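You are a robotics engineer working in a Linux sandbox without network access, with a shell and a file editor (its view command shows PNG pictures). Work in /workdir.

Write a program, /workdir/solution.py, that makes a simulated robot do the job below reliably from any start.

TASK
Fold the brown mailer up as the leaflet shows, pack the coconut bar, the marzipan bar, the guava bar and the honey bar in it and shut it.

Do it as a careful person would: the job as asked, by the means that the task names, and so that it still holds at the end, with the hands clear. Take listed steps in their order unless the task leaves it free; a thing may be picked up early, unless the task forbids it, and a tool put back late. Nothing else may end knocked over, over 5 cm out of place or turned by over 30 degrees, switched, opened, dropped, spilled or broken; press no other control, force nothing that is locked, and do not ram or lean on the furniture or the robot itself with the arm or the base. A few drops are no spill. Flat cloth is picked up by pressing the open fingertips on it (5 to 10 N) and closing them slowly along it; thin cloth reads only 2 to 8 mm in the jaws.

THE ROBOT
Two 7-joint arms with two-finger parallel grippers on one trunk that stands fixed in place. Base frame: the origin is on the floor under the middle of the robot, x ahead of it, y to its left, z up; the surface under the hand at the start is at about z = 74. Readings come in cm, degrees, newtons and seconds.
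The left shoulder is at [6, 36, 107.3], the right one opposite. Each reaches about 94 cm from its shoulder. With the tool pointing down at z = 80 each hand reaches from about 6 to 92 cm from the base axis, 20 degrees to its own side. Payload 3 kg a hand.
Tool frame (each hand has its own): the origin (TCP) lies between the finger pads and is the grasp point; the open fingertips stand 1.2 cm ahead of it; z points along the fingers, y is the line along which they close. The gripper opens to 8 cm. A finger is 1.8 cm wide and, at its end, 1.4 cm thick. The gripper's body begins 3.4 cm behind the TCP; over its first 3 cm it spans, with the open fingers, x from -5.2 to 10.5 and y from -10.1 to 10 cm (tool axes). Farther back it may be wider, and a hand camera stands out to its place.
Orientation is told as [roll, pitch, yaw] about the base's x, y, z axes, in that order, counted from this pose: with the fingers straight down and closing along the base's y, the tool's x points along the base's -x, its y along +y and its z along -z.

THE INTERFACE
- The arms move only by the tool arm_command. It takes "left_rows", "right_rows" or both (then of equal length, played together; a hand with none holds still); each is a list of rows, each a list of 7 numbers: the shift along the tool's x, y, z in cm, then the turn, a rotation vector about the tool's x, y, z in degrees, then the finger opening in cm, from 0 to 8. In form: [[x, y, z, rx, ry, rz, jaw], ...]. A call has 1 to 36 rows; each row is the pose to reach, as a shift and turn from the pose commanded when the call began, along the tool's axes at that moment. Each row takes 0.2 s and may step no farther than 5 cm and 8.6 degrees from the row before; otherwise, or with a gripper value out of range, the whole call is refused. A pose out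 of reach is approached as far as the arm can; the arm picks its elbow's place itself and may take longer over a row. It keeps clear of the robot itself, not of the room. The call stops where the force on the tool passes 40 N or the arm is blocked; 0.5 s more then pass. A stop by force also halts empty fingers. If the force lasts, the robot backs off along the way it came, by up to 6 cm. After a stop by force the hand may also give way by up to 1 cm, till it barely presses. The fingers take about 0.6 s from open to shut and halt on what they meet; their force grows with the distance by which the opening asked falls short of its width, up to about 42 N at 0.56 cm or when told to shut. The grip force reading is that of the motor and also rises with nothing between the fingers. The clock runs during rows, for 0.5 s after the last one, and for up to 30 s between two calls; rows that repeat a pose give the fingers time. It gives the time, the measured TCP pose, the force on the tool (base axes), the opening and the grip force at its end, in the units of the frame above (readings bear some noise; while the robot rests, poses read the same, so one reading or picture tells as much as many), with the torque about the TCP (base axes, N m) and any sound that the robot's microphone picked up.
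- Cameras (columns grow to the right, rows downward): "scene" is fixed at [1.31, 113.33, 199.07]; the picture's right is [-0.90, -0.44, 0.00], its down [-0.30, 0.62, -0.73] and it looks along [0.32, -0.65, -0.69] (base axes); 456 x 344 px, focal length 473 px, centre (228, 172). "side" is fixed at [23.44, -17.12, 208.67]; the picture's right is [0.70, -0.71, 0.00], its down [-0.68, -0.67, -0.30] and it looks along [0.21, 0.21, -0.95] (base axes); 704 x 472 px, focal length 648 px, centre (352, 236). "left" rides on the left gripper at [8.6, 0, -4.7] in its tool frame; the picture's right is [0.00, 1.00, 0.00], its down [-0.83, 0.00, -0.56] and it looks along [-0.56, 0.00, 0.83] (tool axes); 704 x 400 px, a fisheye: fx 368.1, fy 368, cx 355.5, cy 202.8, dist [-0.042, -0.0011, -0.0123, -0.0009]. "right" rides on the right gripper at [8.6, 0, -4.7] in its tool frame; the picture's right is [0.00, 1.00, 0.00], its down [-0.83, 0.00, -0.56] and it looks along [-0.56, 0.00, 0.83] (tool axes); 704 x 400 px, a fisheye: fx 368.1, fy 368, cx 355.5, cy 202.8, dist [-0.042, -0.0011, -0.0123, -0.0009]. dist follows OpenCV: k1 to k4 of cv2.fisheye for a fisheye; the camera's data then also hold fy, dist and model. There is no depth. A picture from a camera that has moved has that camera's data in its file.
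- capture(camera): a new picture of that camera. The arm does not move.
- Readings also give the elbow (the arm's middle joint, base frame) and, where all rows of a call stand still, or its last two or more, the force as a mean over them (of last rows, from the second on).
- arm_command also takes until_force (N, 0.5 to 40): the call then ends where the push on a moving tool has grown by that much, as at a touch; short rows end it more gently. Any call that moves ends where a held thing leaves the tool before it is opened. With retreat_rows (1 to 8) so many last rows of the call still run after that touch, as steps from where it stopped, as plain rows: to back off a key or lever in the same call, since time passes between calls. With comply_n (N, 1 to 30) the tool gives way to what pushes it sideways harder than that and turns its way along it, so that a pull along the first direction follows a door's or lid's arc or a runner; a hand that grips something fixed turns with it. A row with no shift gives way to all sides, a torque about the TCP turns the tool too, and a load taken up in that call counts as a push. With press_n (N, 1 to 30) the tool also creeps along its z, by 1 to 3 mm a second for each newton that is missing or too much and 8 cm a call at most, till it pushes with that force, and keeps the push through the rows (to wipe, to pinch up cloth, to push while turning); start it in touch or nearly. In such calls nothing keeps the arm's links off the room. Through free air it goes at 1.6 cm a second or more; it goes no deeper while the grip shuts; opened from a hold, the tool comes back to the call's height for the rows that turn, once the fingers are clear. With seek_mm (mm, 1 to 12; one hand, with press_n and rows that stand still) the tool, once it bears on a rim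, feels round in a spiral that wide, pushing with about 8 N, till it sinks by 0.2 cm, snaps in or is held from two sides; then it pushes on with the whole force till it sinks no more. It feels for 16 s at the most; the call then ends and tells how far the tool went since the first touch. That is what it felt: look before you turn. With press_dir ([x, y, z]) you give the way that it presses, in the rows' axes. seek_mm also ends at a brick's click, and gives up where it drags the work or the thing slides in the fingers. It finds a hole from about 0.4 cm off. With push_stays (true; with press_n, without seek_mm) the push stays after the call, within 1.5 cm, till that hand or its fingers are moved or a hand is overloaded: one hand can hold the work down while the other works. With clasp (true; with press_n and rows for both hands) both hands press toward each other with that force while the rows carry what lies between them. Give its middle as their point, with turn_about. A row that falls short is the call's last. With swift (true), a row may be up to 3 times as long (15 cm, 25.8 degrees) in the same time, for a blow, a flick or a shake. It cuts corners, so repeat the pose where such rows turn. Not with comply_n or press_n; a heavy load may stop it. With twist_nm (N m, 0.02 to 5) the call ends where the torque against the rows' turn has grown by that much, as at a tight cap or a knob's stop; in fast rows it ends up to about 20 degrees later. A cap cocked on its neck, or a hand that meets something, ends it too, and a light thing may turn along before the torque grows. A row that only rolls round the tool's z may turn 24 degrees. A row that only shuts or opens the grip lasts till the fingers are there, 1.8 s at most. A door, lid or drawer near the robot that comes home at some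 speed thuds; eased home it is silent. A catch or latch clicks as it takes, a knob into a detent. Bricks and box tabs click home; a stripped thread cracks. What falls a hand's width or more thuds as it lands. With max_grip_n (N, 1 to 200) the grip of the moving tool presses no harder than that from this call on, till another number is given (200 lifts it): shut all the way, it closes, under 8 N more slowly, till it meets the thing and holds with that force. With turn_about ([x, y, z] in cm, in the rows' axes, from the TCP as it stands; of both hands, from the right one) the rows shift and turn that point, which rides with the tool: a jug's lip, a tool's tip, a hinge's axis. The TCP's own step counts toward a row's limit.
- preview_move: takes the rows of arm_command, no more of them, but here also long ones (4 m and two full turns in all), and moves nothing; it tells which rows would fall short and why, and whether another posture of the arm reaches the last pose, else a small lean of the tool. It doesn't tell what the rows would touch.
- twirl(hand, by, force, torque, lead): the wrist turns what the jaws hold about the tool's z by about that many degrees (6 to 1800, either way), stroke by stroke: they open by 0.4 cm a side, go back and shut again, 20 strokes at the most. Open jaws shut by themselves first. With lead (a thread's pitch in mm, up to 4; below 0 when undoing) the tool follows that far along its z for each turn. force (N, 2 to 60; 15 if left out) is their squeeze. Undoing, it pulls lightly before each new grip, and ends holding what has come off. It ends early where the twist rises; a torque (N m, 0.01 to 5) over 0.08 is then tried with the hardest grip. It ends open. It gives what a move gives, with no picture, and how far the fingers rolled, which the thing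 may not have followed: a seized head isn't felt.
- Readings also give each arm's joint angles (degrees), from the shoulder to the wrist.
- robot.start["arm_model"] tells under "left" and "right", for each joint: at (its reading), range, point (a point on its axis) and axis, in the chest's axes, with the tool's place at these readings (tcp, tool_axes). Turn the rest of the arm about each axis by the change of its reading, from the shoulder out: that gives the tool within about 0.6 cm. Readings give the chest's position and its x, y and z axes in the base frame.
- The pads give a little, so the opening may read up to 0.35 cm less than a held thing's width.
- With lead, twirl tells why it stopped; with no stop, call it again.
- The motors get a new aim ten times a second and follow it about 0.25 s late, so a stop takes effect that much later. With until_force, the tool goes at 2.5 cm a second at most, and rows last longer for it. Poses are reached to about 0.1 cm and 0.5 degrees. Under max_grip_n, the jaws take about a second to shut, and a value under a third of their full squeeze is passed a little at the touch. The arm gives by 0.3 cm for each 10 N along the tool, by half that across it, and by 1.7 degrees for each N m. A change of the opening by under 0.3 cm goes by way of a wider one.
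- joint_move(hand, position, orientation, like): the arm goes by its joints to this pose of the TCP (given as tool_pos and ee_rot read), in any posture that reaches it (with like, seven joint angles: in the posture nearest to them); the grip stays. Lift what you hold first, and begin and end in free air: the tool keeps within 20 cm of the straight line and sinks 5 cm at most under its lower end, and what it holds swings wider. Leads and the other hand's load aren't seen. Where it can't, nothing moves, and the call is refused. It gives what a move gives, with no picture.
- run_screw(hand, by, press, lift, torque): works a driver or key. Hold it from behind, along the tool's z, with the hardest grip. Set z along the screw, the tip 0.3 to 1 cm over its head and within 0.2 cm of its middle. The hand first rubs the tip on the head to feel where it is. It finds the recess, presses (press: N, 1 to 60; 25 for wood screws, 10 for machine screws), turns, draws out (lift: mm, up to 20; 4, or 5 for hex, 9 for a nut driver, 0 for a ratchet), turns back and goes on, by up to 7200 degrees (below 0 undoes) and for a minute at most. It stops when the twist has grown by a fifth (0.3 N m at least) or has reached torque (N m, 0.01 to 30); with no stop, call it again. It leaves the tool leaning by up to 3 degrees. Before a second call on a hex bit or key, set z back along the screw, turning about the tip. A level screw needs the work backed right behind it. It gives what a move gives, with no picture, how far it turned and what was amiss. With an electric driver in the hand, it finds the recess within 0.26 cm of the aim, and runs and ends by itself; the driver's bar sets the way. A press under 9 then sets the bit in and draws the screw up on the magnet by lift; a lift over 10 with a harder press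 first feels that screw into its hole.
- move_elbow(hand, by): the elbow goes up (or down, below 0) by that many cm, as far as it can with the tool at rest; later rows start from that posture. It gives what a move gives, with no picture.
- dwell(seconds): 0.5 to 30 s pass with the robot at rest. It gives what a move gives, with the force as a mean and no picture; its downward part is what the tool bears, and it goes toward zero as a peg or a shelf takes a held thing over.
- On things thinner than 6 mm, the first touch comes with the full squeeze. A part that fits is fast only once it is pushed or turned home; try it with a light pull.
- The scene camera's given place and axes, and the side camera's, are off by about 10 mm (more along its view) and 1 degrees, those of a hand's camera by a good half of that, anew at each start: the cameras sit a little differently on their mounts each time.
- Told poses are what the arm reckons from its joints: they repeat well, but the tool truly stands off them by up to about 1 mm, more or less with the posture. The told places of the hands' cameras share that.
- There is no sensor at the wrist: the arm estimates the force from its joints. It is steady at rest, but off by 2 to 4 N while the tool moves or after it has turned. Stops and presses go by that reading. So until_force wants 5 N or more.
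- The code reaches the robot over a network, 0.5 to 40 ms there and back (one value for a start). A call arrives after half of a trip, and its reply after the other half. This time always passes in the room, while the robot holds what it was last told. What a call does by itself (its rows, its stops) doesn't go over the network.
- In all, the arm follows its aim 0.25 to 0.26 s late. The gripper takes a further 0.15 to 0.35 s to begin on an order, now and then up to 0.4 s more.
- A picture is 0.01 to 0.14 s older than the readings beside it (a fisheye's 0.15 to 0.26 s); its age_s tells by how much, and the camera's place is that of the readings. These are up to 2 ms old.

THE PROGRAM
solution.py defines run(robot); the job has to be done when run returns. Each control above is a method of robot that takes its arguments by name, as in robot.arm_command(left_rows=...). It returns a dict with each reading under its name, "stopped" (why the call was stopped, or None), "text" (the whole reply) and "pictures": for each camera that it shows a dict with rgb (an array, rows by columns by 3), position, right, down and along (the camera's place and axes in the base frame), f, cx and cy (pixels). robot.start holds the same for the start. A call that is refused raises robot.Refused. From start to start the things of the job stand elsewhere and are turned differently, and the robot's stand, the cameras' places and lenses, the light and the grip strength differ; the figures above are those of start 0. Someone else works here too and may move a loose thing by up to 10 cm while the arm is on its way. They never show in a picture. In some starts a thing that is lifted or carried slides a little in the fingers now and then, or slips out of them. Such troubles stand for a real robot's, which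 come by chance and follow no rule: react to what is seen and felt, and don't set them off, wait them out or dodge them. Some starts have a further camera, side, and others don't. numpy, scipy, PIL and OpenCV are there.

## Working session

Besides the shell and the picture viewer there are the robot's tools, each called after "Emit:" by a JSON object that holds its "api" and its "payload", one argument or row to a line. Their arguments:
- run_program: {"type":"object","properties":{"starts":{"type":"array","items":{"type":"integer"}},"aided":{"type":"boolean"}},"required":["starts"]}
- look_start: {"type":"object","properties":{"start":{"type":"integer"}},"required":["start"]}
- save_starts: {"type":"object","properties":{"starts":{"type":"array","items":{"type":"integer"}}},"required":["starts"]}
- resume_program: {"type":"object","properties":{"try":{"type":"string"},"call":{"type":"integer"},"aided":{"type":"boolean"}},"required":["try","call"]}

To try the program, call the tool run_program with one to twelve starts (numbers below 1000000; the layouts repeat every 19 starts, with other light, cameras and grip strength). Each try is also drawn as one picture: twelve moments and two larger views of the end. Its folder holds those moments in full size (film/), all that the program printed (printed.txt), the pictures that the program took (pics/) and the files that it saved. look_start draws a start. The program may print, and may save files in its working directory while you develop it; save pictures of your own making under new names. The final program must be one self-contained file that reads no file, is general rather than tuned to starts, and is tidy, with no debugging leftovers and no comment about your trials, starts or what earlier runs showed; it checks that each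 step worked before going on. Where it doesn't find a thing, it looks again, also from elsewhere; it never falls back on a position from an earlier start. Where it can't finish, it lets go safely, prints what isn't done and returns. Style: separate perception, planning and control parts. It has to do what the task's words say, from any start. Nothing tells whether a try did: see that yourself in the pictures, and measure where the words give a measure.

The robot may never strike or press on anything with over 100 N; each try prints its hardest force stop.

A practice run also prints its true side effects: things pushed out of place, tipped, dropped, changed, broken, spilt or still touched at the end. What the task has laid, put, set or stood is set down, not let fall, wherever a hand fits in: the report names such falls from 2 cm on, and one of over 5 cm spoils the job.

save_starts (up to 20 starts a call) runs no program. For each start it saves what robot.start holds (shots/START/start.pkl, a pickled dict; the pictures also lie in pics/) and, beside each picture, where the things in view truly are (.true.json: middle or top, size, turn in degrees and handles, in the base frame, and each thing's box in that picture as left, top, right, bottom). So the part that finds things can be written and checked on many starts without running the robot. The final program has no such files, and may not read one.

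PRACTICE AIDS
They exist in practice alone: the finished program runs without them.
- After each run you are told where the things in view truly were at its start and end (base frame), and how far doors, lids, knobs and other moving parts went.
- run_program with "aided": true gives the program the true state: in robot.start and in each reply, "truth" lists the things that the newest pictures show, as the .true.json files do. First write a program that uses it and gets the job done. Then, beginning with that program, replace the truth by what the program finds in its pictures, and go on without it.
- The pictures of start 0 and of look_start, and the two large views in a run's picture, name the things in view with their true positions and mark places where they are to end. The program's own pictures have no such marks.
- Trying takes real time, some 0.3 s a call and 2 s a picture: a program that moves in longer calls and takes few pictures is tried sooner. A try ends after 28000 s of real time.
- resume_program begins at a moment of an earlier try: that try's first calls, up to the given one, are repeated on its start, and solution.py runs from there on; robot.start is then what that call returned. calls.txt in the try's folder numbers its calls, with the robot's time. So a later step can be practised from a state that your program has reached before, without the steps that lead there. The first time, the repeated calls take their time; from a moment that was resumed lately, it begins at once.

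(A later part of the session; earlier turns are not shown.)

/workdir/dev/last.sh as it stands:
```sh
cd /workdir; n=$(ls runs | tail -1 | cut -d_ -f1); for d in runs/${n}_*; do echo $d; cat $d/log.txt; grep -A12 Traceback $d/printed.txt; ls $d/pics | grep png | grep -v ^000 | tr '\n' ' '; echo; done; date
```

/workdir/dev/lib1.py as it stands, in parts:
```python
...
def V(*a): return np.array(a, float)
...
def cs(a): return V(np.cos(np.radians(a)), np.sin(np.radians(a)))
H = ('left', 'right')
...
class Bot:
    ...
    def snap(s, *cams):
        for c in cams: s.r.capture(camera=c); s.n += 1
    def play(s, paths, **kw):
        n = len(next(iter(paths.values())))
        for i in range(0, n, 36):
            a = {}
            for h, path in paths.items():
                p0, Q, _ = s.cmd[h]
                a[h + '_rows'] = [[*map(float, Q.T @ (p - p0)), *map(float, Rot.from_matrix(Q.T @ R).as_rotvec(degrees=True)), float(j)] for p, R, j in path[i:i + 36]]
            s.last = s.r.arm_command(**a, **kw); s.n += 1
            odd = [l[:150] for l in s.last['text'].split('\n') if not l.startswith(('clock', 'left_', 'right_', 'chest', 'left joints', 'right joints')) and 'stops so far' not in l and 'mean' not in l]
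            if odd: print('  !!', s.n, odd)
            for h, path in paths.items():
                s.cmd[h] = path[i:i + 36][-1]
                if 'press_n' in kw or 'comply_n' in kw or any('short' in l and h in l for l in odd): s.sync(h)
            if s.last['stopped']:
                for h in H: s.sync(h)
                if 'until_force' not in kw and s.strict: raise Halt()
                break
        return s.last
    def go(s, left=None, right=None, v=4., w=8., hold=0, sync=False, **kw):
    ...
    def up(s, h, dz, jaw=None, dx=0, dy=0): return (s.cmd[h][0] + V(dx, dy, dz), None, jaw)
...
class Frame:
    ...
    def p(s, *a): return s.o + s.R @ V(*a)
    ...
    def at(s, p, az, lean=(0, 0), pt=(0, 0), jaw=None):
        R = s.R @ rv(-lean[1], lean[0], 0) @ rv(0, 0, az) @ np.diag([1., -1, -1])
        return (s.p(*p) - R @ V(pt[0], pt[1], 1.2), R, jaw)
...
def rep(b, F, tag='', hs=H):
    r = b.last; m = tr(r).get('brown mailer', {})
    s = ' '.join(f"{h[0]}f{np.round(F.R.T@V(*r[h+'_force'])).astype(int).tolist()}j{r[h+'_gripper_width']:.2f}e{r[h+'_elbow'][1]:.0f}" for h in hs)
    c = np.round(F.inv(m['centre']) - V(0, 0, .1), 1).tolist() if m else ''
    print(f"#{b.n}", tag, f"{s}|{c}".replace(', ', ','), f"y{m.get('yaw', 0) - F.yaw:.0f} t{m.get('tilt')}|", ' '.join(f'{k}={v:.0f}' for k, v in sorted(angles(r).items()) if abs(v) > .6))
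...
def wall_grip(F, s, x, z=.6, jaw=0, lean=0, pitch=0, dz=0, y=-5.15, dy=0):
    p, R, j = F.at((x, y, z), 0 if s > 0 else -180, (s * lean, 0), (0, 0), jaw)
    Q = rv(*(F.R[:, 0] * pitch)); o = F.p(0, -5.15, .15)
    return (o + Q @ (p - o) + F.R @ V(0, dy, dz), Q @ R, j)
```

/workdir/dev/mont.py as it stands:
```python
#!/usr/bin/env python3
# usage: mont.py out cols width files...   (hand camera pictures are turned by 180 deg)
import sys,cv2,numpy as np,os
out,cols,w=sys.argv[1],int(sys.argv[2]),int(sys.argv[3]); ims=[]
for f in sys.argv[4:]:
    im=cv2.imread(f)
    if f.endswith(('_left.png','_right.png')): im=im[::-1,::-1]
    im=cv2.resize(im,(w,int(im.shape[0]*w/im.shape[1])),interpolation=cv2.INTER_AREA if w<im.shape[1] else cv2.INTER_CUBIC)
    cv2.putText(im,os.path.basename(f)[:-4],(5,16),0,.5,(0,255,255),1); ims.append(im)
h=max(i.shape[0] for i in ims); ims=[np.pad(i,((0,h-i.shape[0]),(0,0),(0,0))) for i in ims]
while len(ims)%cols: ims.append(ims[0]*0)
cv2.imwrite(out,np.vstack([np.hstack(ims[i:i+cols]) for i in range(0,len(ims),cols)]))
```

View /workdir/v/a.png

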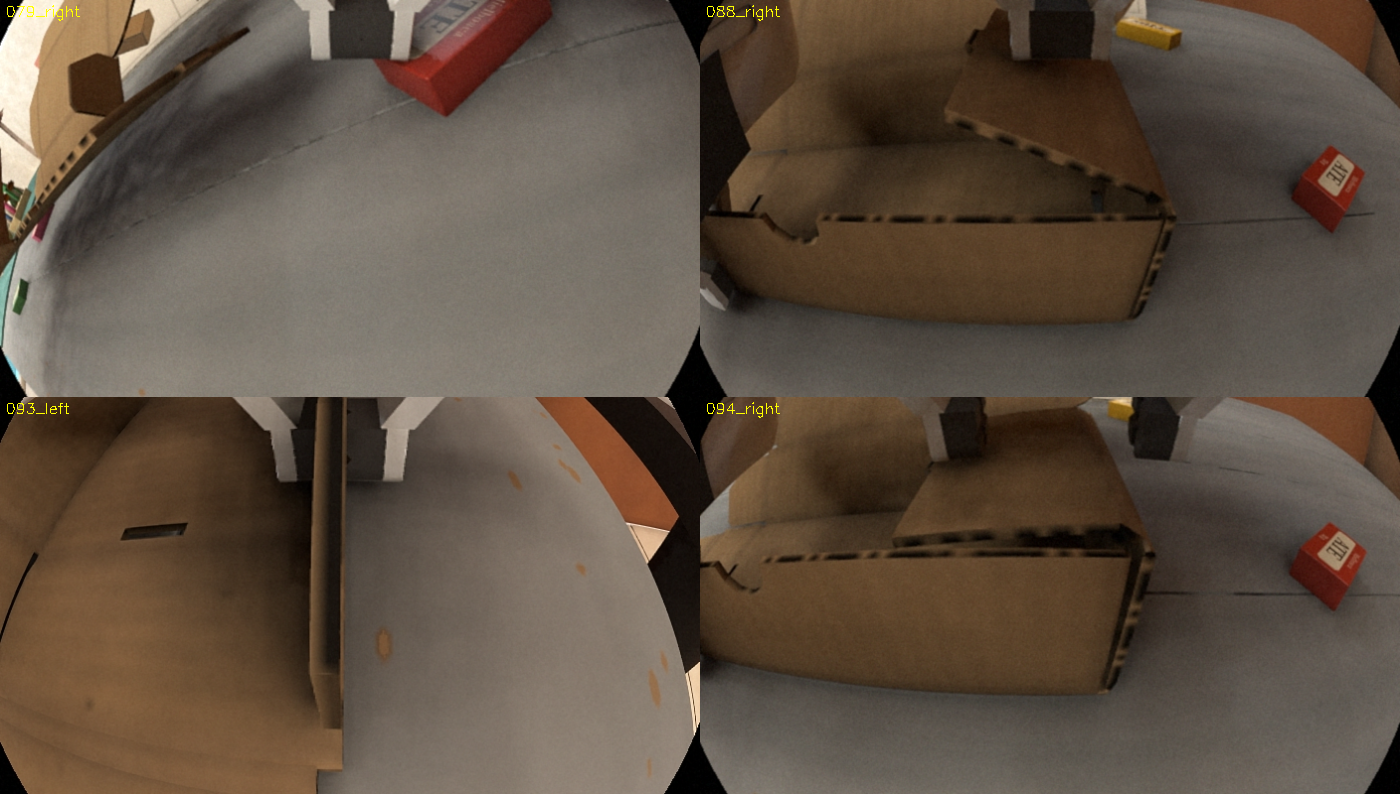

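```bash
cd /workdir && cat > dev/s3.py <<'E'
def hand(s): return H[s > 0]
def take_wall(b, F, s):
    h = hand(s); g = lambda **k: wall_grip(F, s, 7.3 * s, **k)
    b.go(**{h: [F.at((20 * s, -10, 12), 90 * s - 90, jaw=8), g(z=7, y=-7.5, jaw=8)]}, sync=True)
    b.go(**{h: g(y=-7.5, jaw=8)}, v=1.5, hold=1)
    b.go(**{h: [g(y=-7.5, jaw=3.5), g()]}, v=.5, hold=5); rep(b, F, 'grip')
def take_upright(b, F, s):
    h = hand(s); g = lambda **k: wall_grip(F, s, 7.3 * s, **k)
    b.go(**{h: [F.at((18 * s, -8, 11), 90 * s - 90, jaw=3), g(z=7, jaw=3)]}, sync=True)
    b.go(**{h: g(jaw=3)}, v=1.5, hold=1)
    b.go(**{h: g()}, hold=3); rep(b, F, 'grip')
def drop_wall(b, F, s):
    h = hand(s); g = lambda **k: wall_grip(F, s, 7.3 * s, **k)
    b.go(**{h: g(jaw=3)}, hold=2); b.go(**{h: [g(z=7, y=-6, jaw=3), F.at((18 * s, -9, 11), 90 * s - 90)]}, v=2.5, sync=True); rep(b, F, 'let go')
def ears(b, F, s):
    h = hand(s); az = 90 * s - 90
    def spot(e, front, half, r=3.2, z=2.8):
        u = cs(e); n = cs(e - 90); p = r * u + (.15 + np.abs(n) @ half) * n
        return V(s * (9.5 + p[0]), p[1] - 5.15 if front > 0 else 6.5 - p[1], z)
    A = lambda p, t: F.at(p, az, (s * t, 0), (0, -4.7 * s), 8)
    hf = V(.87, .7); up = V(0, 0, 3.5)
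    b.go(**{h: [A(spot(-25, 1, hf) + 2 * up, 20), A(spot(-25, 1, hf), 20)]}, sync=True)
    b.go(**{h: [A(spot(e, 1, hf), 20) for e in range(0, 166, 15)]}, v=1, hold=1); rep(b, F, 'fe')
    b.go(**{h: [A(spot(e, 1, hf), 20) for e in (135, 105, 75)] + [A(V(s * 13.5, -2.5, 6.5), 25), A(V(s * 13.5, 8.8, 6.5), 33), A(V(s * 13.3, 8.8, 3), 33)]}, v=2); rep(b, F, 'behind')
    b.go(**{h: [A(spot(e, -1, hf, 3.4, 3), 33) for e in range(0, 76, 15)]}, v=1, hold=1); rep(b, F, 'be1')
    B = lambda p: F.at(p, -90, (0, -30), (0, 4.7 * s), 8); hf = V(.7, .8)
    b.go(**{h: [A(V(s * 17, 4.5, 3.5), 30), A(V(s * 20, 2, 8), 15), B(V(s * 18, 3, 6)), B(V(s * 15.5, 6, 2.8))]}, v=2.5, sync=True); rep(b, F, 'beside')
    b.go(**{h: [B(spot(e, -1, hf)) for e in range(45, 166, 15)]}, v=1, hold=1); rep(b, F, 'be2')
    b.go(**{h: [B(spot(e, -1, hf)) for e in (135, 105, 75)] + [B(V(s * 14, 2.5, 7)), F.at((s * 22, 0, 10), -90, jaw=0)]}, v=2, sync=True); rep(b, F, 'ears')
def preraise(b, F, s):
    h, o = hand(s), hand(-s); g = lambda **k: wall_grip(F, -s, -7.3 * s, **k)
    def P(x, z, t=35): return F.at((s * x, 0, z), 90 * s - 90, (s * t, 0), (-.9, 0), 0)
    def flap(a):
        t = np.interp(a, [30, 70], [35, 25])
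        return P(*(V(9.85, .15) + 10.4 * cs(a) + .15 * cs(a - 90) - 2 * cs(90 - t)), t)
    b.go(**{o: [g(dz=.5), g(dz=8.5, pitch=36)], h: [P(24, 9, 20), P(22.5, 4.2)]}, v=2, w=7); rep(b, F, 'lifted')
    b.go(**{h: P(18.9, 4.2)}, v=1.5); rep(b, F, 'under')
    b.go(**{o: g(dz=.6), h: flap(33)}, v=1, w=5); b.go(**{o: g(dz=-.2)}, v=.25); rep(b, F, 'down')
    b.go(**{h: [flap(a) for a in (42, 51, 60, 70)]}, v=1); rep(b, F, 'raised')
    b.go(**{h: [flap(55), flap(42), P(21, 7, 25), P(22, 11, 5)]}, v=2.5, sync=True); rep(b, F, 'off')
def vpress(b, F, s):
    h = hand(s); P = lambda y, z: F.at((s * 9.9, y, z), 45 * s - 90, (s * 12, 0), (0, 0), 0)
    def on(a, d):
        u, w = 3.3, 4.05 - d; c, n = cs(90 - a)
        return P(5.15 - (u * c - w * n) - 1.3, .15 + u * n + w * c)
    b.go(**{h: [F.at((s * 16, -2, 11), 45 * s - 90), P(2.9, 7)]}, sync=True); b.snap(h)
    b.go(**{h: on(60, .3)}, v=.5); rep(b, F, 'touch')
    b.go(**{h: [on(a, .3) for a in (70, 80, 91)]}, v=.4, hold=1); rep(b, F, 'erect')
    b.go(**{h: P(0, 3.2)}, v=.3, hold=1); rep(b, F, 'seated'); b.snap(h)
def roll(b, F, s):
    h = hand(s)
    def P(x, z, jaw=8, pad=False): return F.at((s * x, -1, z), -90, (0, -5), (0, s * (jaw / 2 + (0 if pad else 1.4))), jaw)
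    flap = lambda a: P(*(V(9.85, -.85) + 10.4 * cs(a) + .15 * cs(a - 90)))
    b.go(**{h: [P(21.5, 11), P(21, 3.6)]}, sync=True); rep(b, F, 'beside'); b.snap(h)
    for A in ([27, 35, 45, 55], [65, 75, 85, 93]):
        b.go(**{h: [flap(a) for a in A]}, v=1); rep(b, F, A[-1])
    over = lambda a: P(*(V(9.5, 5.1) + 4.3 * cs(a) + .15 * cs(a - 90)))
    for A in ([105, 120, 135], [150, 165, 178]):
        b.go(**{h: [over(a) for a in A]}, v=.7); rep(b, F, A[-1])
    b.snap(h)
    def pinch(a, r):
        x, z = V(9.15, 5) + r * cs(a) + .15 * cs(a - 90)
        return P(x, z, np.interp(a, [180, 210], [10.5, 10.1]) - x, True)
    b.go(**{h: [P(6.6, 5.4, j, True) for j in np.linspace(7.6, 3.9, 10)]}, hold=2); rep(b, F, 'open')
    for a, r in ((200, 2.6), (220, 2.8), (240, 3), (255, 3), (270, 3)):
        b.go(**{h: pinch(a, r)}, v=.3, hold=2); rep(b, F, a)
    b.snap(h)
    b.go(**{h: (None, None, 0)}, hold=3); rep(b, F, 'pinch')
    b.go(**{h: (None, None, 3)}, hold=3); rep(b, F, 'open'); b.snap(h)
E
cat > dev/m.py <<'E'
def main(robot):
    b = Bot(robot); F = Frame(50, 1, -90); b.cmd['left'] = wall_grip(F, -1, -7.3, dz=-.1)
    ears(b, F, 1); preraise(b, F, 1); take_upright(b, F, 1); drop_wall(b, F, -1)
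    ears(b, F, -1); preraise(b, F, -1); vpress(b, F, -1); drop_wall(b, F, 1); b.snap('left', 'right')
E
cat dev/lib1.py dev/s2.py dev/s3.py dev/m.py > solution.py
```

```text
(no output)
```

Emit:
{"api": "resume_program", "payload": {
  "try": "021_start0",
  "call": 46,
  "aided": true
}}

```text
start 0: the program ran to its end; ended at 205 s after 41 calls; force stops 0; side effects: parcel left front ear is still touched; parcel left back ear is still touched; picture: runs/022_start0/film.png
truly, at the start (base frame, cm): brown mailer middle [46.9, 6.9, 74.1], turned -70.0 degrees; coconut bar middle [59.1, 29.3, 74.8], turned 174.0 degrees; brown mailer inside top [47.3, 7.1, 74.3], turned -70.0 degrees; marzipan bar middle [47.0, 33.0, 74.8], turned 114.0 degrees; guava bar middle [51.0, -27.0, 74.8], turned 122.0 degrees; honey bar middle [74.7, -16.6, 74.8], turned -131.0 degrees; brown mailer left back ear middle [49.8, 20.5, 74.1], turned to 0.0 degrees (shut 90.0, open 0.0); brown mailer left lid wing middle [57.5, 22.0, 74.1], turned to 0.0 degrees (shut 90.0, open 0.0); brown mailer left inner wall middle [40.7, 23.6, 74.1], turned to 0.0 degrees (shut 90.0, open 0.0); brown mailer left wall top middle [41.6, 21.1, 74.1], turned to 0.0 degrees (shut 90.0, open 0.0); brown mailer left outer wall middle [42.6, 18.5, 74.1], turned to -0.0 degrees (shut 90.0, open 0.0); brown mailer right inner wall middle [53.1, -9.7, 74.1], turned to 0.0 degrees (shut 90.0, open 0.0); brown mailer right wall top middle [52.2, -7.2, 74.1], turned to 0.0 degrees (shut 90.0, open 0.0); brown mailer left front ear middle [35.8, 15.3, 74.1], turned to -0.0 degrees (shut 90.0, open 0.0); brown mailer back wall middle [54.0, 9.6, 74.1], turned to -0.0 degrees (shut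 90.0, open 0.0); brown mailer lid middle [61.0, 12.2, 74.1], turned to -0.0 degrees (shut 90.0, open 0.0)
truly, at the end (base frame, cm): brown mailer middle [50.1, 0.9, 74.2], turned -90.0 degrees; coconut bar middle [59.1, 29.3, 74.8], turned 174.0 degrees; brown mailer inside top [50.5, 0.9, 74.3], turned -90.0 degrees; marzipan bar middle [47.0, 33.0, 74.8], turned 114.0 degrees; guava bar middle [51.0, -27.0, 74.8], turned 122.0 degrees; honey bar middle [74.7, -16.6, 74.8], turned -131.0 degrees; brown mailer left back ear middle [53.0, 10.7, 76.4], turned to 82.5 degrees (shut 90.0, open 0.0); brown mailer left front ear middle [47.1, 10.7, 76.5], turned to 83.7 degrees (shut 90.0, open 0.0); brown mailer left outer wall middle [50.1, 13.1, 75.0], turned to 20.7 degrees (shut 90.0, open 0.0); brown mailer left wall top middle [50.1, 15.7, 76.0], turned to 1.3 degrees (shut 90.0, open 0.0); brown mailer left inner wall middle [50.2, 18.1, 77.1], turned to 1.4 degrees (shut 90.0, open 0.0); brown mailer left lid wing middle [55.2, 11.4, 84.1], turned to 0.1 degrees (shut 90.0, open 0.0); brown mailer back wall middle [55.2, 0.9, 76.6], turned to 90.7 degrees (shut 90.0, open 0.0); brown mailer front wall middle [44.9, 0.9, 76.6], turned to 88.8 degrees (shut 90.0, open 0.0); brown mailer lid middle [55.1, 0.9, 84.1], turned to -0.2 degrees (shut 90.0, open 0.0); brown mailer right inner wall middle [50.0, -16.6, 76.3], turned to 1.3 degrees (shut 90.0, open 0.0)
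truly, parts that move: brown mailer left back ear turns from 90 (shut) to 0 (open) degrees: 0 at the start, -1.2 to 157.4 on the way, 82.5 at the end; brown mailer left lid wing turns from 90 (shut) to 0 (open) degrees: 0 at the start, 0 to 0.1 on the way, 0.1 at the end; brown mailer left inner wall turns from 90 (shut) to 0 (open) degrees: 0 at the start, 0 to 9.3 on the way, 1.4 at the end; brown mailer left wall top turns from 90 (shut) to 0 (open) degrees: 0 at the start, -0.6 to 10.4 on the way, 1.3 at the end; brown mailer left outer wall turns from 90 (shut) to 0 (open) degrees: -0 at the start, -0 to 64.3 on the way, 20.7 at the end; brown mailer right inner wall turns from 90 (shut) to 0 (open) degrees: 0 at the start, 0 to 9.1 on the way, 1.3 at the end; brown mailer right wall top turns from 90 (shut) to 0 (open) degrees: 0 at the start, 0 to 10.2 on the way, 1.3 at the end; brown mailer left front ear turns from 90 (shut) to 0 (open) degrees: -0 at the start, -0 to 162.2 on the way, 83.7 at the end
```

```bash
sh /workdir/dev/last.sh
```

```text
runs/022_start0
#2 fe lf[-2,-1,5]j0.26e32 rf[2,3,0]j8.01e-29|[0.1,-0.0,0.1] y0 t0| B=62 F=89 lbe=-1 rfe=164
#3 behind lf[0,-2,5]j0.26e32 rf[2,2,1]j8.01e-37|[0.1,-0.0,-0.0] y0 t0| F=89 rbe=-1 rfe=84
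#4 be1 lf[1,-2,5]j0.26e32 rf[2,2,0]j8.01e-37|[0.1,-0.0,0.1] y0 t0| F=90 rbe=72 rfe=84
#5 beside lf[-1,-1,5]j0.26e32 rf[0,0,1]j8.01e-27|[0.1,-0.0,0.1] y0 t0| F=89 rbe=34
#6 be2 lf[-2,-1,5]j0.26e32 rf[0,-3,3]j8.01e-16|[0.0,0.1,-0.0] y1 t0| F=89 rbe=156 rfe=84
#7 ears lf[1,-1,4]j0.26e32 rf[-1,0,2]j0.00e-27|[0.1,-0.0,0.1] y0 t0| B=57 F=89 lbe=-1
#8 lifted lf[0,-2,2]j0.26e28 rf[2,2,1]j0.00e-31|[-0.0,-0.4,6.7] y0 t21| B=57 F=33 lbe=-1
#9 under lf[0,-1,2]j0.26e28 rf[3,2,1]j0.00e-30|[-0.0,-0.4,6.7] y0 t21| F=33 rbe=80 rfe=84
#11 down lf[-2,-1,7]j0.26e31 rf[3,0,0]j0.00e-29|[-0.1,0.2,0.1] y1 t0| F=89 lo=1 rbe=80 rfe=84 ri=9 ro=23 rt=10
#12 raised lf[0,0,6]j0.26e31 rf[4,2,-2]j0.00e-28|[0.0,0.1,0.1] y1 t0| F=89 lo=1 rbe=80 rfe=87 ri=6 ro=66 rt=7
#13 off lf[-2,-2,6]j0.26e31 rf[1,1,-1]j0.00e-31|[0.0,0.1,0.1] y0 t0| B=57 F=89 lbe=-1 lo=1 ri=1 ro=29 rt=1
#16 grip lf[-3,-3,8]j0.26e31 rf[2,2,0]j0.24e-20|[0.1,-0.0,0.1] y0 t0| F=90 lo=1 rbe=80 rfe=84 ri=1 ro=29 rt=1
#18 let go lf[0,-2,1]j2.97e32 rf[0,2,4]j0.26e-20|[0.1,-0.0,0.1] y0 t0| B=58 F=89 rbe=80 rfe=84 ri=1 ro=29 rt=1
#20 fe lf[0,0,1]j7.96e32 rf[1,2,3]j0.26e-20|[0.1,-0.0,0.1] y0 t0| B=58 F=89 lfe=162 lo=1 rbe=80 rfe=84 ri=1 ro=29 rt=1
#21 behind lf[0,-1,2]j7.96e43 rf[1,2,3]j0.26e-20|[0.1,-0.0,0.1] y0 t0| F=89 lbe=-1 lfe=83 lo=1 rfe=84 ro=29 rt=1
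#22 be1 lf[-1,0,2]j7.96e44 rf[2,1,2]j0.26e-20|[0.1,-0.0,0.1] y0 t0| F=89 lbe=68 lfe=83 lo=1 rbe=80 rfe=84 ro=29 rt=1
#23 beside lf[0,0,0]j7.96e29 rf[1,1,2]j0.26e-20|[0.1,-0.0,0.1] y0 t0| F=89 lbe=32 rbe=80 rfe=84 ri=1 ro=29 rt=1
#24 be2 lf[-1,0,1]j7.96e17 rf[0,0,2]j0.26e-20|[0.1,0.1,0.1] y0 t0| F=89 lbe=157 lfe=83 rfe=84 ro=29 rt=1
#25 ears lf[2,1,0]j0.00e28 rf[0,2,1]j0.26e-20|[0.1,-0.0,0.1] y0 t0| B=56 F=89 rbe=80 rfe=84 ri=1 ro=29 rt=1
#26 lifted lf[-1,-1,2]j0.00e32 rf[3,2,0]j0.26e-13|[0.1,-0.4,6.7] y0 t22| B=57 F=33 rbe=80 rfe=84 ri=1 ro=29 rt=1
#27 under lf[0,-1,0]j0.00e31 rf[2,1,0]j0.26e-13|[0.1,-0.3,6.7] y0 t21| F=33 lbe=80 rbe=80 rfe=84 ri=1 ro=29 rt=1
#29 down lf[-1,0,0]j0.00e31 rf[4,0,11]j0.26e-20|[0.2,0.1,0.1] y-1 t0| F=90 lbe=80 lfe=83 li=9 lo=22 lt=10 rbe=80 rfe=84 ro=28 rt=1
#30 raised lf[-2,-1,0]j0.00e29 rf[3,0,11]j0.26e-20|[0.2,0.1,-0.0] y0 t0| F=90 lbe=80 lfe=87 li=6 lo=64 lt=7 rbe=80 rfe=84 ro=28 rt=1
#31 off lf[-1,-2,1]j0.00e32 rf[3,0,10]j0.24e-20|[0.1,0.1,-0.0] y0 t0| B=57 F=90 li=1 lo=28 lt=1 rbe=80 rfe=84 ri=1 ro=28 rt=1
#34 touch lf[-1,-2,6]j0.00e25 rf[2,3,8]j0.26e-20|[0.1,0.1,-0.0] y0 t0| F=89 lbe=80 lfe=83 li=1 lo=28 lt=1 rfe=84 ro=28 rt=1
#35 erect lf[0,-2,6]j0.00e25 rf[0,3,6]j0.26e-20|[0.1,0.1,-0.0] y0 t0| F=89 lbe=82 lfe=83 li=1 lo=28 lt=1 rbe=80 rfe=84 ro=28
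#36 seated lf[-1,2,10]j0.00e25 rf[2,3,8]j0.26e-20|[0.1,0.1,-0.0] y0 t0| F=89 lbe=81 lfe=83 li=1 lo=19 lt=1 rbe=78 rfe=84 ro=15
#39 let go lf[0,1,10]j0.00e25 rf[3,3,0]j2.97e-32|[0.1,0.1,0.1] y0 t0| B=91 F=89 lbe=82 lfe=84 li=1 lo=21 lt=1 ri=1
111_left.png 116_left.png 119_left.png 120_right.png 
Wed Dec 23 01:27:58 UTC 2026
```

```bash
cd /workdir && P=runs/022_start0/pics; python3 dev/mont.py v/a.png 2 700 $P/111_left.png $P/116_left.png $P/119_left.png $P/120_right.png; tail -3 runs/022_start0/calls.txt
cat > dev/m.py <<'E'
def main(robot):
    b = Bot(robot); F = Frame(50.1, .9, -90)
    roll(b, F, 1)
E
cat dev/lib1.py dev/s2.py dev/s3.py dev/m.py > solution.py
```

```text
85 205.3 s arm_command
86 205.4 s capture
87 205.4 s capture
```

View /workdir/v/a.png

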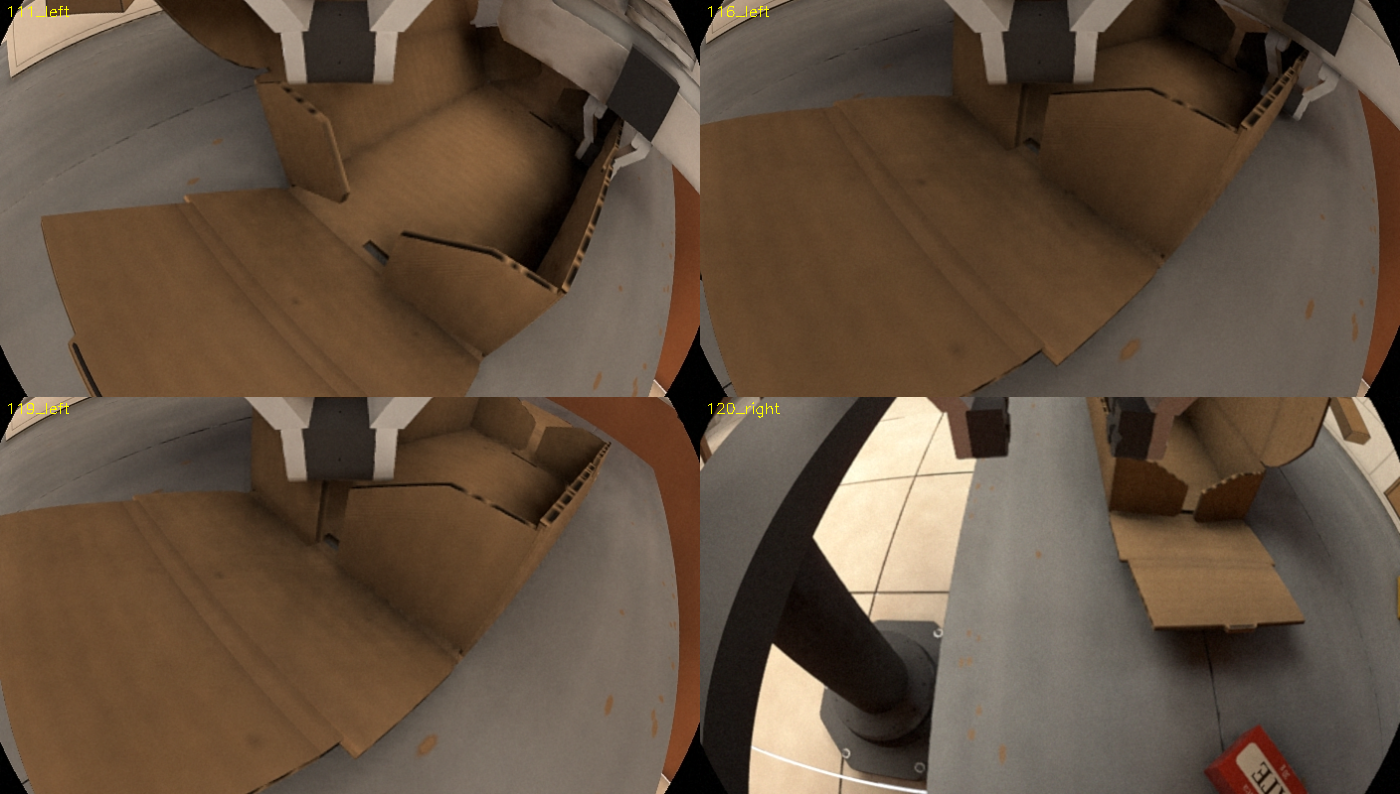

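Emit:
{"api": "resume_program", "payload": {
  "try": "022_start0",
  "call": 85,
  "aided": true
}}

```text
start 0: the program ran to its end; ended at 232 s after 17 calls; force stops 0; side effects: parcel left front ear is still touched; parcel left back ear is still touched; picture: runs/023_start0/film.png
truly, at the start (base frame, cm): brown mailer middle [46.9, 6.9, 74.1], turned -70.0 degrees; coconut bar middle [59.1, 29.3, 74.8], turned 174.0 degrees; brown mailer inside top [47.3, 7.1, 74.3], turned -70.0 degrees; marzipan bar middle [47.0, 33.0, 74.8], turned 114.0 degrees; guava bar middle [51.0, -27.0, 74.8], turned 122.0 degrees; honey bar middle [74.7, -16.6, 74.8], turned -131.0 degrees; brown mailer left back ear middle [49.8, 20.5, 74.1], turned to 0.0 degrees (shut 90.0, open 0.0); brown mailer left lid wing middle [57.5, 22.0, 74.1], turned to 0.0 degrees (shut 90.0, open 0.0); brown mailer left inner wall middle [40.7, 23.6, 74.1], turned to 0.0 degrees (shut 90.0, open 0.0); brown mailer left wall top middle [41.6, 21.1, 74.1], turned to 0.0 degrees (shut 90.0, open 0.0); brown mailer left outer wall middle [42.6, 18.5, 74.1], turned to -0.0 degrees (shut 90.0, open 0.0); brown mailer right inner wall middle [53.1, -9.7, 74.1], turned to 0.0 degrees (shut 90.0, open 0.0); brown mailer right wall top middle [52.2, -7.2, 74.1], turned to 0.0 degrees (shut 90.0, open 0.0); brown mailer left front ear middle [35.8, 15.3, 74.1], turned to -0.0 degrees (shut 90.0, open 0.0); brown mailer back wall middle [54.0, 9.6, 74.1], turned to -0.0 degrees (shut 90.0, open 0.0); brown mailer lid middle [61.0, 12.2, 74.1], turned to -0.0 degrees (shut 90.0, open 0.0)
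truly, at the end (base frame, cm): brown mailer middle [50.1, 0.9, 74.1], turned -90.0 degrees; coconut bar middle [59.1, 29.3, 74.8], turned 174.0 degrees; brown mailer inside top [50.5, 0.9, 74.3], turned -90.0 degrees; marzipan bar middle [47.0, 33.0, 74.8], turned 114.0 degrees; guava bar middle [51.0, -27.0, 74.8], turned 122.0 degrees; honey bar middle [74.7, -16.6, 74.8], turned -131.0 degrees; brown mailer right front ear middle [47.1, -8.8, 76.5], turned to 83.8 degrees (shut 90.0, open 0.0); brown mailer right outer wall middle [50.1, -11.3, 74.9], turned to 17.4 degrees (shut 90.0, open 0.0); brown mailer left back ear middle [53.0, 10.6, 76.4], turned to 84.9 degrees (shut 90.0, open 0.0); brown mailer left front ear middle [47.1, 10.7, 76.5], turned to 82.6 degrees (shut 90.0, open 0.0); brown mailer right back ear middle [53.0, -8.9, 76.4], turned to 81.9 degrees (shut 90.0, open 0.0); brown mailer left outer wall middle [50.1, 13.0, 75.2], turned to 23.9 degrees (shut 90.0, open 0.0); brown mailer left wall top middle [50.1, 15.6, 76.3], turned to 1.3 degrees (shut 90.0, open 0.0); brown mailer right wall top middle [50.1, -13.9, 75.7], turned to 1.2 degrees (shut 90.0, open 0.0); brown mailer left inner wall middle [50.1, 18.0, 77.5], turned to 1.3 degrees (shut 90.0, open 0.0); brown mailer left lid wing middle [55.1, 11.4, 84.1], turned to 0.1 degrees (shut 90.0, open 0.0)
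truly, parts that move: brown mailer left back ear turns from 90 (shut) to 0 (open) degrees: 0 at the start, -1.2 to 158.1 on the way, 84.9 at the end; brown mailer left lid wing turns from 90 (shut) to 0 (open) degrees: 0 at the start, 0 to 0.1 on the way, 0.1 at the end; brown mailer left inner wall turns from 90 (shut) to 0 (open) degrees: 0 at the start, 0 to 9.3 on the way, 1.3 at the end; brown mailer left wall top turns from 90 (shut) to 0 (open) degrees: 0 at the start, -0.5 to 10.4 on the way, 1.3 at the end; brown mailer left outer wall turns from 90 (shut) to 0 (open) degrees: -0 at the start, -0 to 64.5 on the way, 23.9 at the end; brown mailer right inner wall turns from 90 (shut) to 0 (open) degrees: 0 at the start, 0 to 9.1 on the way, 1.3 at the end; brown mailer right wall top turns from 90 (shut) to 0 (open) degrees: 0 at the start, 0 to 10.2 on the way, 1.2 at the end; brown mailer left front ear turns from 90 (shut) to 0 (open) degrees: -0 at the start, -0 to 163.2 on the way, 82.6 at the end
```

```bash
sh /workdir/dev/last.sh
```

```text
runs/023_start0
#1 beside lf[0,1,10]j0.00e25 rf[0,-1,3]j8.01e-28|[-0.1,0.0,0.1] y0 t0| B=91 F=89 lbe=85 lfe=84 li=1 lo=24 lt=1 ri=1 rt=1
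#3 55 lf[-2,0,10]j0.00e25 rf[4,0,1]j8.01e-27|[-0.1,0.0,-0.0] y0 t0| B=91 F=89 lbe=85 lfe=83 li=1 lo=24 lt=1 ri=1 rt=1
#4 93 lf[-1,0,9]j0.00e25 rf[2,0,2]j8.01e-26|[-0.1,0.0,0.1] y0 t0| lbe=85 lfe=83 li=1 lo=24 lt=1 rfe=84 ri=1 rt=1
#5 135 lf[0,0,10]j0.00e25 rf[3,-1,2]j8.01e-24|[-0.1,0.0,-0.0] y0 t0| lbe=85 lfe=83 li=1 lo=24 lt=1 rbe=80 rfe=84 rt=1
#6 178 lf[-1,0,10]j0.00e25 rf[2,-1,3]j8.01e-22|[-0.1,0.0,-0.0] y0 t0| lbe=85 lfe=83 li=1 lo=24 lt=1 rbe=80 rfe=84 ro=14 rt=1
#8 open lf[-1,0,9]j0.00e25 rf[2,-2,0]j3.89e-21|[-0.1,0.0,-0.0] y0 t0| lbe=85 lfe=83 li=1 lo=24 lt=1 rbe=81 rfe=84 ro=15
#9 200 lf[-2,0,10]j0.00e25 rf[2,-1,2]j3.61e-21|[-0.1,0.0,-0.0] y0 t0| lbe=85 lfe=83 li=1 lo=24 lt=1 rbe=81 rfe=84 ro=16 rt=1
#10 220 lf[-2,0,10]j0.00e25 rf[2,-2,3]j3.19e-20|[-0.1,0.0,-0.0] y0 t0| lbe=85 lfe=83 li=1 lo=24 lt=1 rbe=81 rfe=84 ro=16 rt=1
#11 240 lf[-2,0,10]j0.00e25 rf[0,0,2]j2.60e-20|[-0.1,0.0,-0.0] y0 t0| lbe=85 lfe=83 li=1 lo=24 lt=1 rbe=81 rfe=84 ro=16 rt=1
#12 255 lf[-2,0,10]j0.00e25 rf[1,-2,3]j1.89e-20|[-0.1,0.0,-0.0] y0 t0| lbe=85 lfe=83 li=1 lo=24 lt=1 rbe=82 rfe=84 ro=17 rt=1
#13 270 lf[-2,0,10]j0.00e25 rf[1,-2,3]j1.10e-20|[-0.1,0.0,-0.0] y0 t0| lbe=85 lfe=83 li=1 lo=24 lt=1 rbe=82 rfe=84 ro=17 rt=1
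#15 pinch lf[-2,0,10]j0.00e25 rf[-1,-2,3]j0.24e-20|[0.0,0.0,-0.0] y0 t0| lbe=85 lfe=83 li=1 lo=24 lt=1 rbe=82 rfe=89 ro=17 rt=1
#16 open lf[-2,0,10]j0.00e25 rf[2,-2,2]j2.95e-20|[0.0,0.0,-0.0] y0 t0| lbe=85 lfe=83 li=1 lo=24 lt=1 rbe=82 rfe=84 ro=17 rt=1
123_right.png 128_right.png 136_right.png 139_right.png 
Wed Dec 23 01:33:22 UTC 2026
```

```bash
cd /workdir && sed -i 's/P(21, 3.6)/P(21.2, 1.2)/; s/for A in (\[27, 35, 45, 55\]/for A in ([12, 18, 27], [35, 45, 55]/' dev/s3.py
cat dev/lib1.py dev/s2.py dev/s3.py dev/m.py > solution.py
```

```text
(no output)
```

Emit:
{"api": "resume_program", "payload": {
  "try": "022_start0",
  "call": 85,
  "aided": true
}}

```text
start 0: the program ran to its end; ended at 232 s after 18 calls; force stops 1, the hardest at 40 N; side effects: parcel left back ear is still touched; parcel right side is still touched; parcel right inner is still touched; picture: runs/024_start0/film.png
truly, at the start (base frame, cm): brown mailer middle [46.9, 6.9, 74.1], turned -70.0 degrees; coconut bar middle [59.1, 29.3, 74.8], turned 174.0 degrees; brown mailer inside top [47.3, 7.1, 74.3], turned -70.0 degrees; marzipan bar middle [47.0, 33.0, 74.8], turned 114.0 degrees; guava bar middle [51.0, -27.0, 74.8], turned 122.0 degrees; honey bar middle [74.7, -16.6, 74.8], turned -131.0 degrees; brown mailer left back ear middle [49.8, 20.5, 74.1], turned to 0.0 degrees (shut 90.0, open 0.0); brown mailer left lid wing middle [57.5, 22.0, 74.1], turned to 0.0 degrees (shut 90.0, open 0.0); brown mailer left inner wall middle [40.7, 23.6, 74.1], turned to 0.0 degrees (shut 90.0, open 0.0); brown mailer left wall top middle [41.6, 21.1, 74.1], turned to 0.0 degrees (shut 90.0, open 0.0); brown mailer left outer wall middle [42.6, 18.5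, 74.1], turned to -0.0 degrees (shut 90.0, open 0.0); brown mailer right inner wall middle [53.1, -9.7, 74.1], turned to 0.0 degrees (shut 90.0, open 0.0); brown mailer right wall top middle [52.2, -7.2, 74.1], turned to 0.0 degrees (shut 90.0, open 0.0); brown mailer left front ear middle [35.8, 15.3, 74.1], turned to -0.0 degrees (shut 90.0, open 0.0); brown mailer back wall middle [54.0, 9.6, 74.1], turned to -0.0 degrees (shut 90.0, open 0.0); brown mailer lid middle [61.0, 12.2, 74.1], turned to -0.0 degrees (shut 90.0, open 0.0)
truly, at the end (base frame, cm): brown mailer middle [50.0, 0.8, 74.1], turned -90.0 degrees; coconut bar middle [59.1, 29.3, 74.8], turned 174.0 degrees; brown mailer inside top [50.4, 0.8, 74.3], turned -90.0 degrees; marzipan bar middle [47.0, 33.0, 74.8], turned 114.0 degrees; guava bar middle [51.0, -27.0, 74.8], turned 122.0 degrees; honey bar middle [74.7, -16.6, 74.8], turned -131.0 degrees; brown mailer right inner wall middle [50.0, -8.4, 76.9], turned to 110.7 degrees (shut 90.0, open 0.0); brown mailer right outer wall middle [50.0, -9.1, 76.6], turned to 90.0 degrees (shut 90.0, open 0.0); brown mailer right wall top middle [50.0, -8.7, 79.2], turned to 69.3 degrees (shut 90.0, open 0.0); brown mailer right front ear middle [46.7, -8.7, 76.7], turned to 89.5 degrees (shut 90.0, open 0.0); brown mailer left back ear middle [53.1, 10.6, 76.6], turned to 79.8 degrees (shut 90.0, open 0.0); brown mailer right back ear middle [53.0, -8.8, 76.6], turned to 89.5 degrees (shut 90.0, open 0.0); brown mailer left front ear middle [46.7, 10.5, 76.7], turned to 83.6 degrees (shut 90.0, open 0.0); brown mailer left outer wall middle [50.0, 12.9, 75.1], turned to 23.6 degrees (shut 90.0, open 0.0); brown mailer left wall top middle [50.0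, 15.4, 76.3], turned to 1.2 degrees (shut 90.0, open 0.0); brown mailer left inner wall middle [50.0, 17.8, 77.4], turned to 1.3 degrees (shut 90.0, open 0.0)
truly, parts that move: brown mailer left back ear turns from 90 (shut) to 0 (open) degrees: 0 at the start, 0 to 86.5 on the way, 79.8 at the end; brown mailer left lid wing turns from 90 (shut) to 0 (open) degrees: 0 at the start, 0 to 0.1 on the way, 0.1 at the end; brown mailer left inner wall turns from 90 (shut) to 0 (open) degrees: 0 at the start, 0 to 1.4 on the way, 1.3 at the end; brown mailer left wall top turns from 90 (shut) to 0 (open) degrees: 0 at the start, 0 to 1.3 on the way, 1.2 at the end; brown mailer left outer wall turns from 90 (shut) to 0 (open) degrees: -0 at the start, -0 to 23.9 on the way, 23.6 at the end; brown mailer right inner wall turns from 90 (shut) to 0 (open) degrees: 0 at the start, 0 to 110.8 on the way, 110.7 at the end; brown mailer right wall top turns from 90 (shut) to 0 (open) degrees: 0 at the start, 0 to 98.9 on the way, 69.3 at the end; brown mailer left front ear turns from 90 (shut) to 0 (open) degrees: -0 at the start, -0 to 84.5 on the way, 83.6 at the end
```

```bash
sh /workdir/dev/last.sh
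```

```text
runs/024_start0
#1 beside lf[0,1,10]j0.00e25 rf[0,-2,3]j8.01e-27|[-0.1,0.0,0.1] y0 t0| B=91 F=89 lbe=85 lfe=84 li=1 lo=24 lt=1 ri=1 rt=1
#3 27 lf[-1,1,10]j0.00e25 rf[4,-1,1]j7.99e-27|[-0.1,-0.1,0.1] y0 t0| B=90 F=89 lbe=86 lfe=84 li=1 lo=24 lt=1 ri=2 rt=2
#4 55 lf[-1,0,9]j0.00e25 rf[3,-1,1]j7.99e-27|[-0.1,-0.1,0.1] y0 t1| B=90 F=89 lbe=86 lfe=84 li=1 lo=24 lt=1 ri=4 rt=4
#5 93 lf[0,0,10]j0.00e25 rf[4,-1,2]j7.99e-26|[-0.1,-0.1,0.1] y0 t0| lbe=86 lfe=84 li=1 lo=24 lt=1 ri=6 ro=87 rt=7
#6 135 lf[-1,0,10]j0.00e25 rf[4,-1,3]j7.96e-24|[-0.1,-0.1,0.1] y-1 t0| lbe=86 lfe=84 li=1 lo=24 lt=1 ri=13 ro=90 rt=36
#7 178 lf[0,-1,9]j0.00e25 rf[2,0,5]j7.99e-22|[-0.1,-0.1,-0.0] y-1 t0| lbe=86 lfe=84 li=1 lo=24 lt=1 rbe=90 rfe=90 ri=11 ro=90 rt=77
#9 open lf[-2,0,8]j0.00e25 rf[2,0,2]j3.87e-21|[-0.1,-0.1,-0.0] y-1 t0| lbe=86 lfe=84 li=1 lo=24 lt=1 rbe=89 rfe=89 ri=9 ro=88 rt=83
#10 200 lf[-1,1,9]j0.00e25 rf[1,-1,5]j3.59e-20|[-0.1,-0.1,-0.0] y-1 t0| lbe=86 lfe=83 li=1 lo=24 lt=1 rbe=89 rfe=89 ri=11 ro=88 rt=98
#11 220 lf[-2,0,9]j0.00e25 rf[1,-1,7]j3.28e-20|[-0.0,-0.1,-0.0] y-1 t0| lbe=85 lfe=82 li=1 lo=24 lt=1 rbe=89 rfe=89 ri=29 ro=89 rt=99
#12 240 lf[-2,1,9]j0.00e25 rf[-1,-2,5]j2.60e-20|[-0.0,-0.1,-0.0] y-1 t0| lbe=86 lfe=82 li=1 lo=24 lt=1 rbe=90 rfe=90 ri=50 ro=90 rt=99
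#13 255 lf[-2,1,8]j0.00e25 rf[-3,-3,10]j1.96e-20|[-0.0,-0.1,-0.0] y-1 t0| lbe=86 lfe=81 li=1 lo=24 lt=1 rbe=89 rfe=89 ri=60 ro=89 rt=98
#14 270 lf[0,1,8]j0.00e25 rf[-2,-1,12]j1.50e-20|[0.1,-0.1,-0.0] y0 t0| lbe=85 lfe=80 li=1 lo=24 lt=1 rbe=90 rfe=90 ri=88 ro=90 rt=79
  !! 16 ['stopped in row 3 (left hand): the force on the tool passed its limit at 40 N (the readings are from after the stop); the commanded pose is now the mea']
HALT
123_right.png 130_right.png 138_right.png 140_left.png 141_right.png 
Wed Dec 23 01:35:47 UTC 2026
```

```bash
cd /workdir && P=runs/024_start0/pics; python3 dev/mont.py v/a.png 2 700 $P/130_right.png $P/138_right.png $P/140_left.png $P/141_right.png; tail -8 runs/024_start0/calls.txt
```

```text
96 225.4 s arm_command
97 227.4 s arm_command
98 228.8 s arm_command
99 230.6 s arm_command
100 230.6 s capture
101 231.7 s arm_command
102 231.8 s capture
103 231.8 s capture
```

View /workdir/v/a.png

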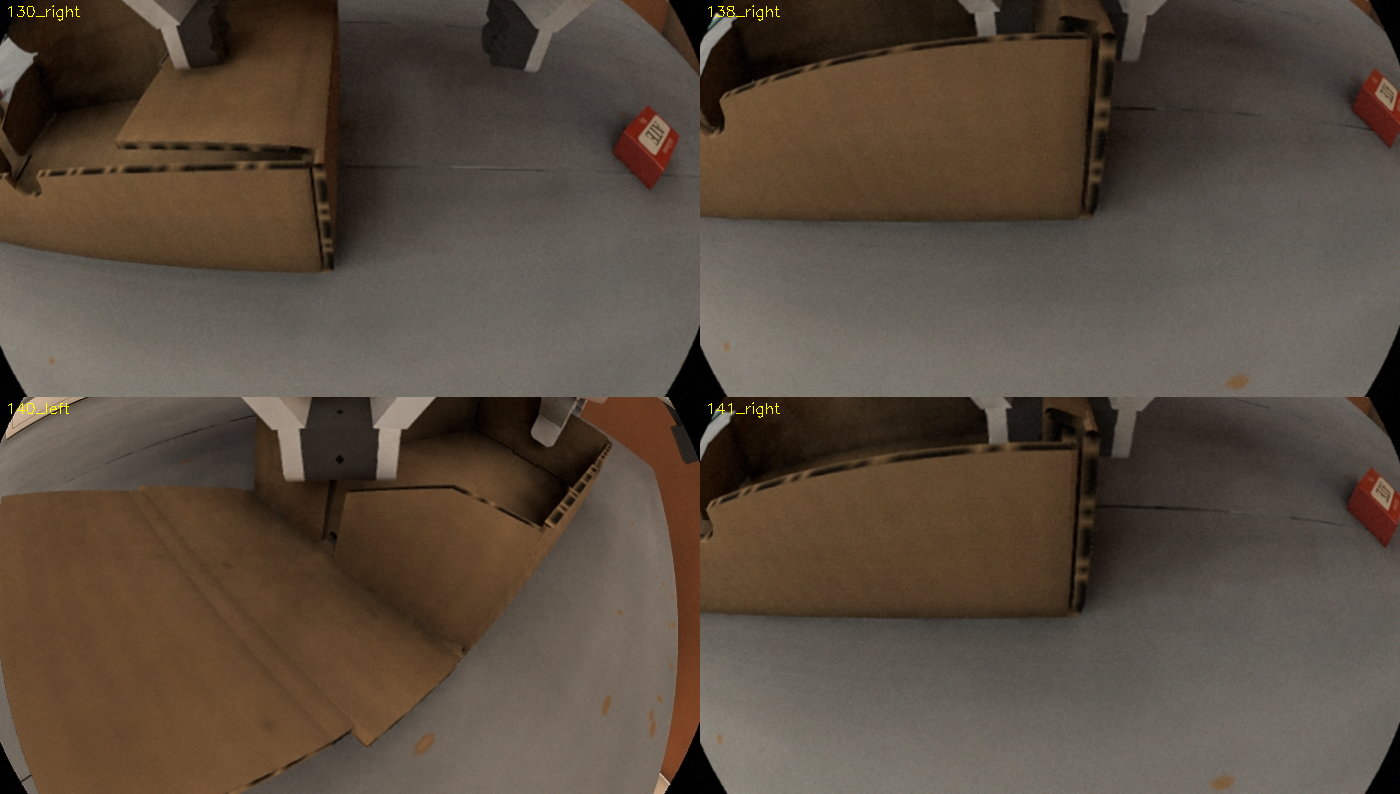

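```bash
cd /workdir && sed -i 's/odd = \[l\[:150\]/odd = [l[:220]/' dev/lib1.py && cat > dev/m.py <<'E'
def main(robot):
    b = Bot(robot); F = Frame(50.1, .9, -90); s = 1; h = 'right'; b.strict = 0
    def P(x, z, jaw=8): return F.at((s * x, -1, z), -90, (0, -5), (0, s * (jaw / 2)), jaw)
    for j, z in ((2.2, 2.45), (1.8, 2.45), (1.45, 2.5), (1.1, 2.5), (.8, 2.5)):
        b.go(right=P(9.55 - j / 2 if j < 1.2 else 10.1 - j, z, j), v=.3, hold=2); rep(b, F, (j, b.last['right_finger_force']))
    b.go(right=P(8.98, 2.5, 1.15), v=.3, hold=2); rep(b, F, b.last['right_finger_force'])
    for z in (2., 1.2, .8, .5, .2):
        b.go(right=P(8.98, z, 1.15), v=.2, hold=1); rep(b, F, (z, b.last['right_finger_force']))
    b.go(right=(None, None, 3), hold=3); b.go(right=b.up('right', 6)); rep(b, F, 'open'); b.snap('left', 'right')
E
cat dev/lib1.py dev/s2.py dev/s3.py dev/m.py > solution.py
```

```text
(no output)
```

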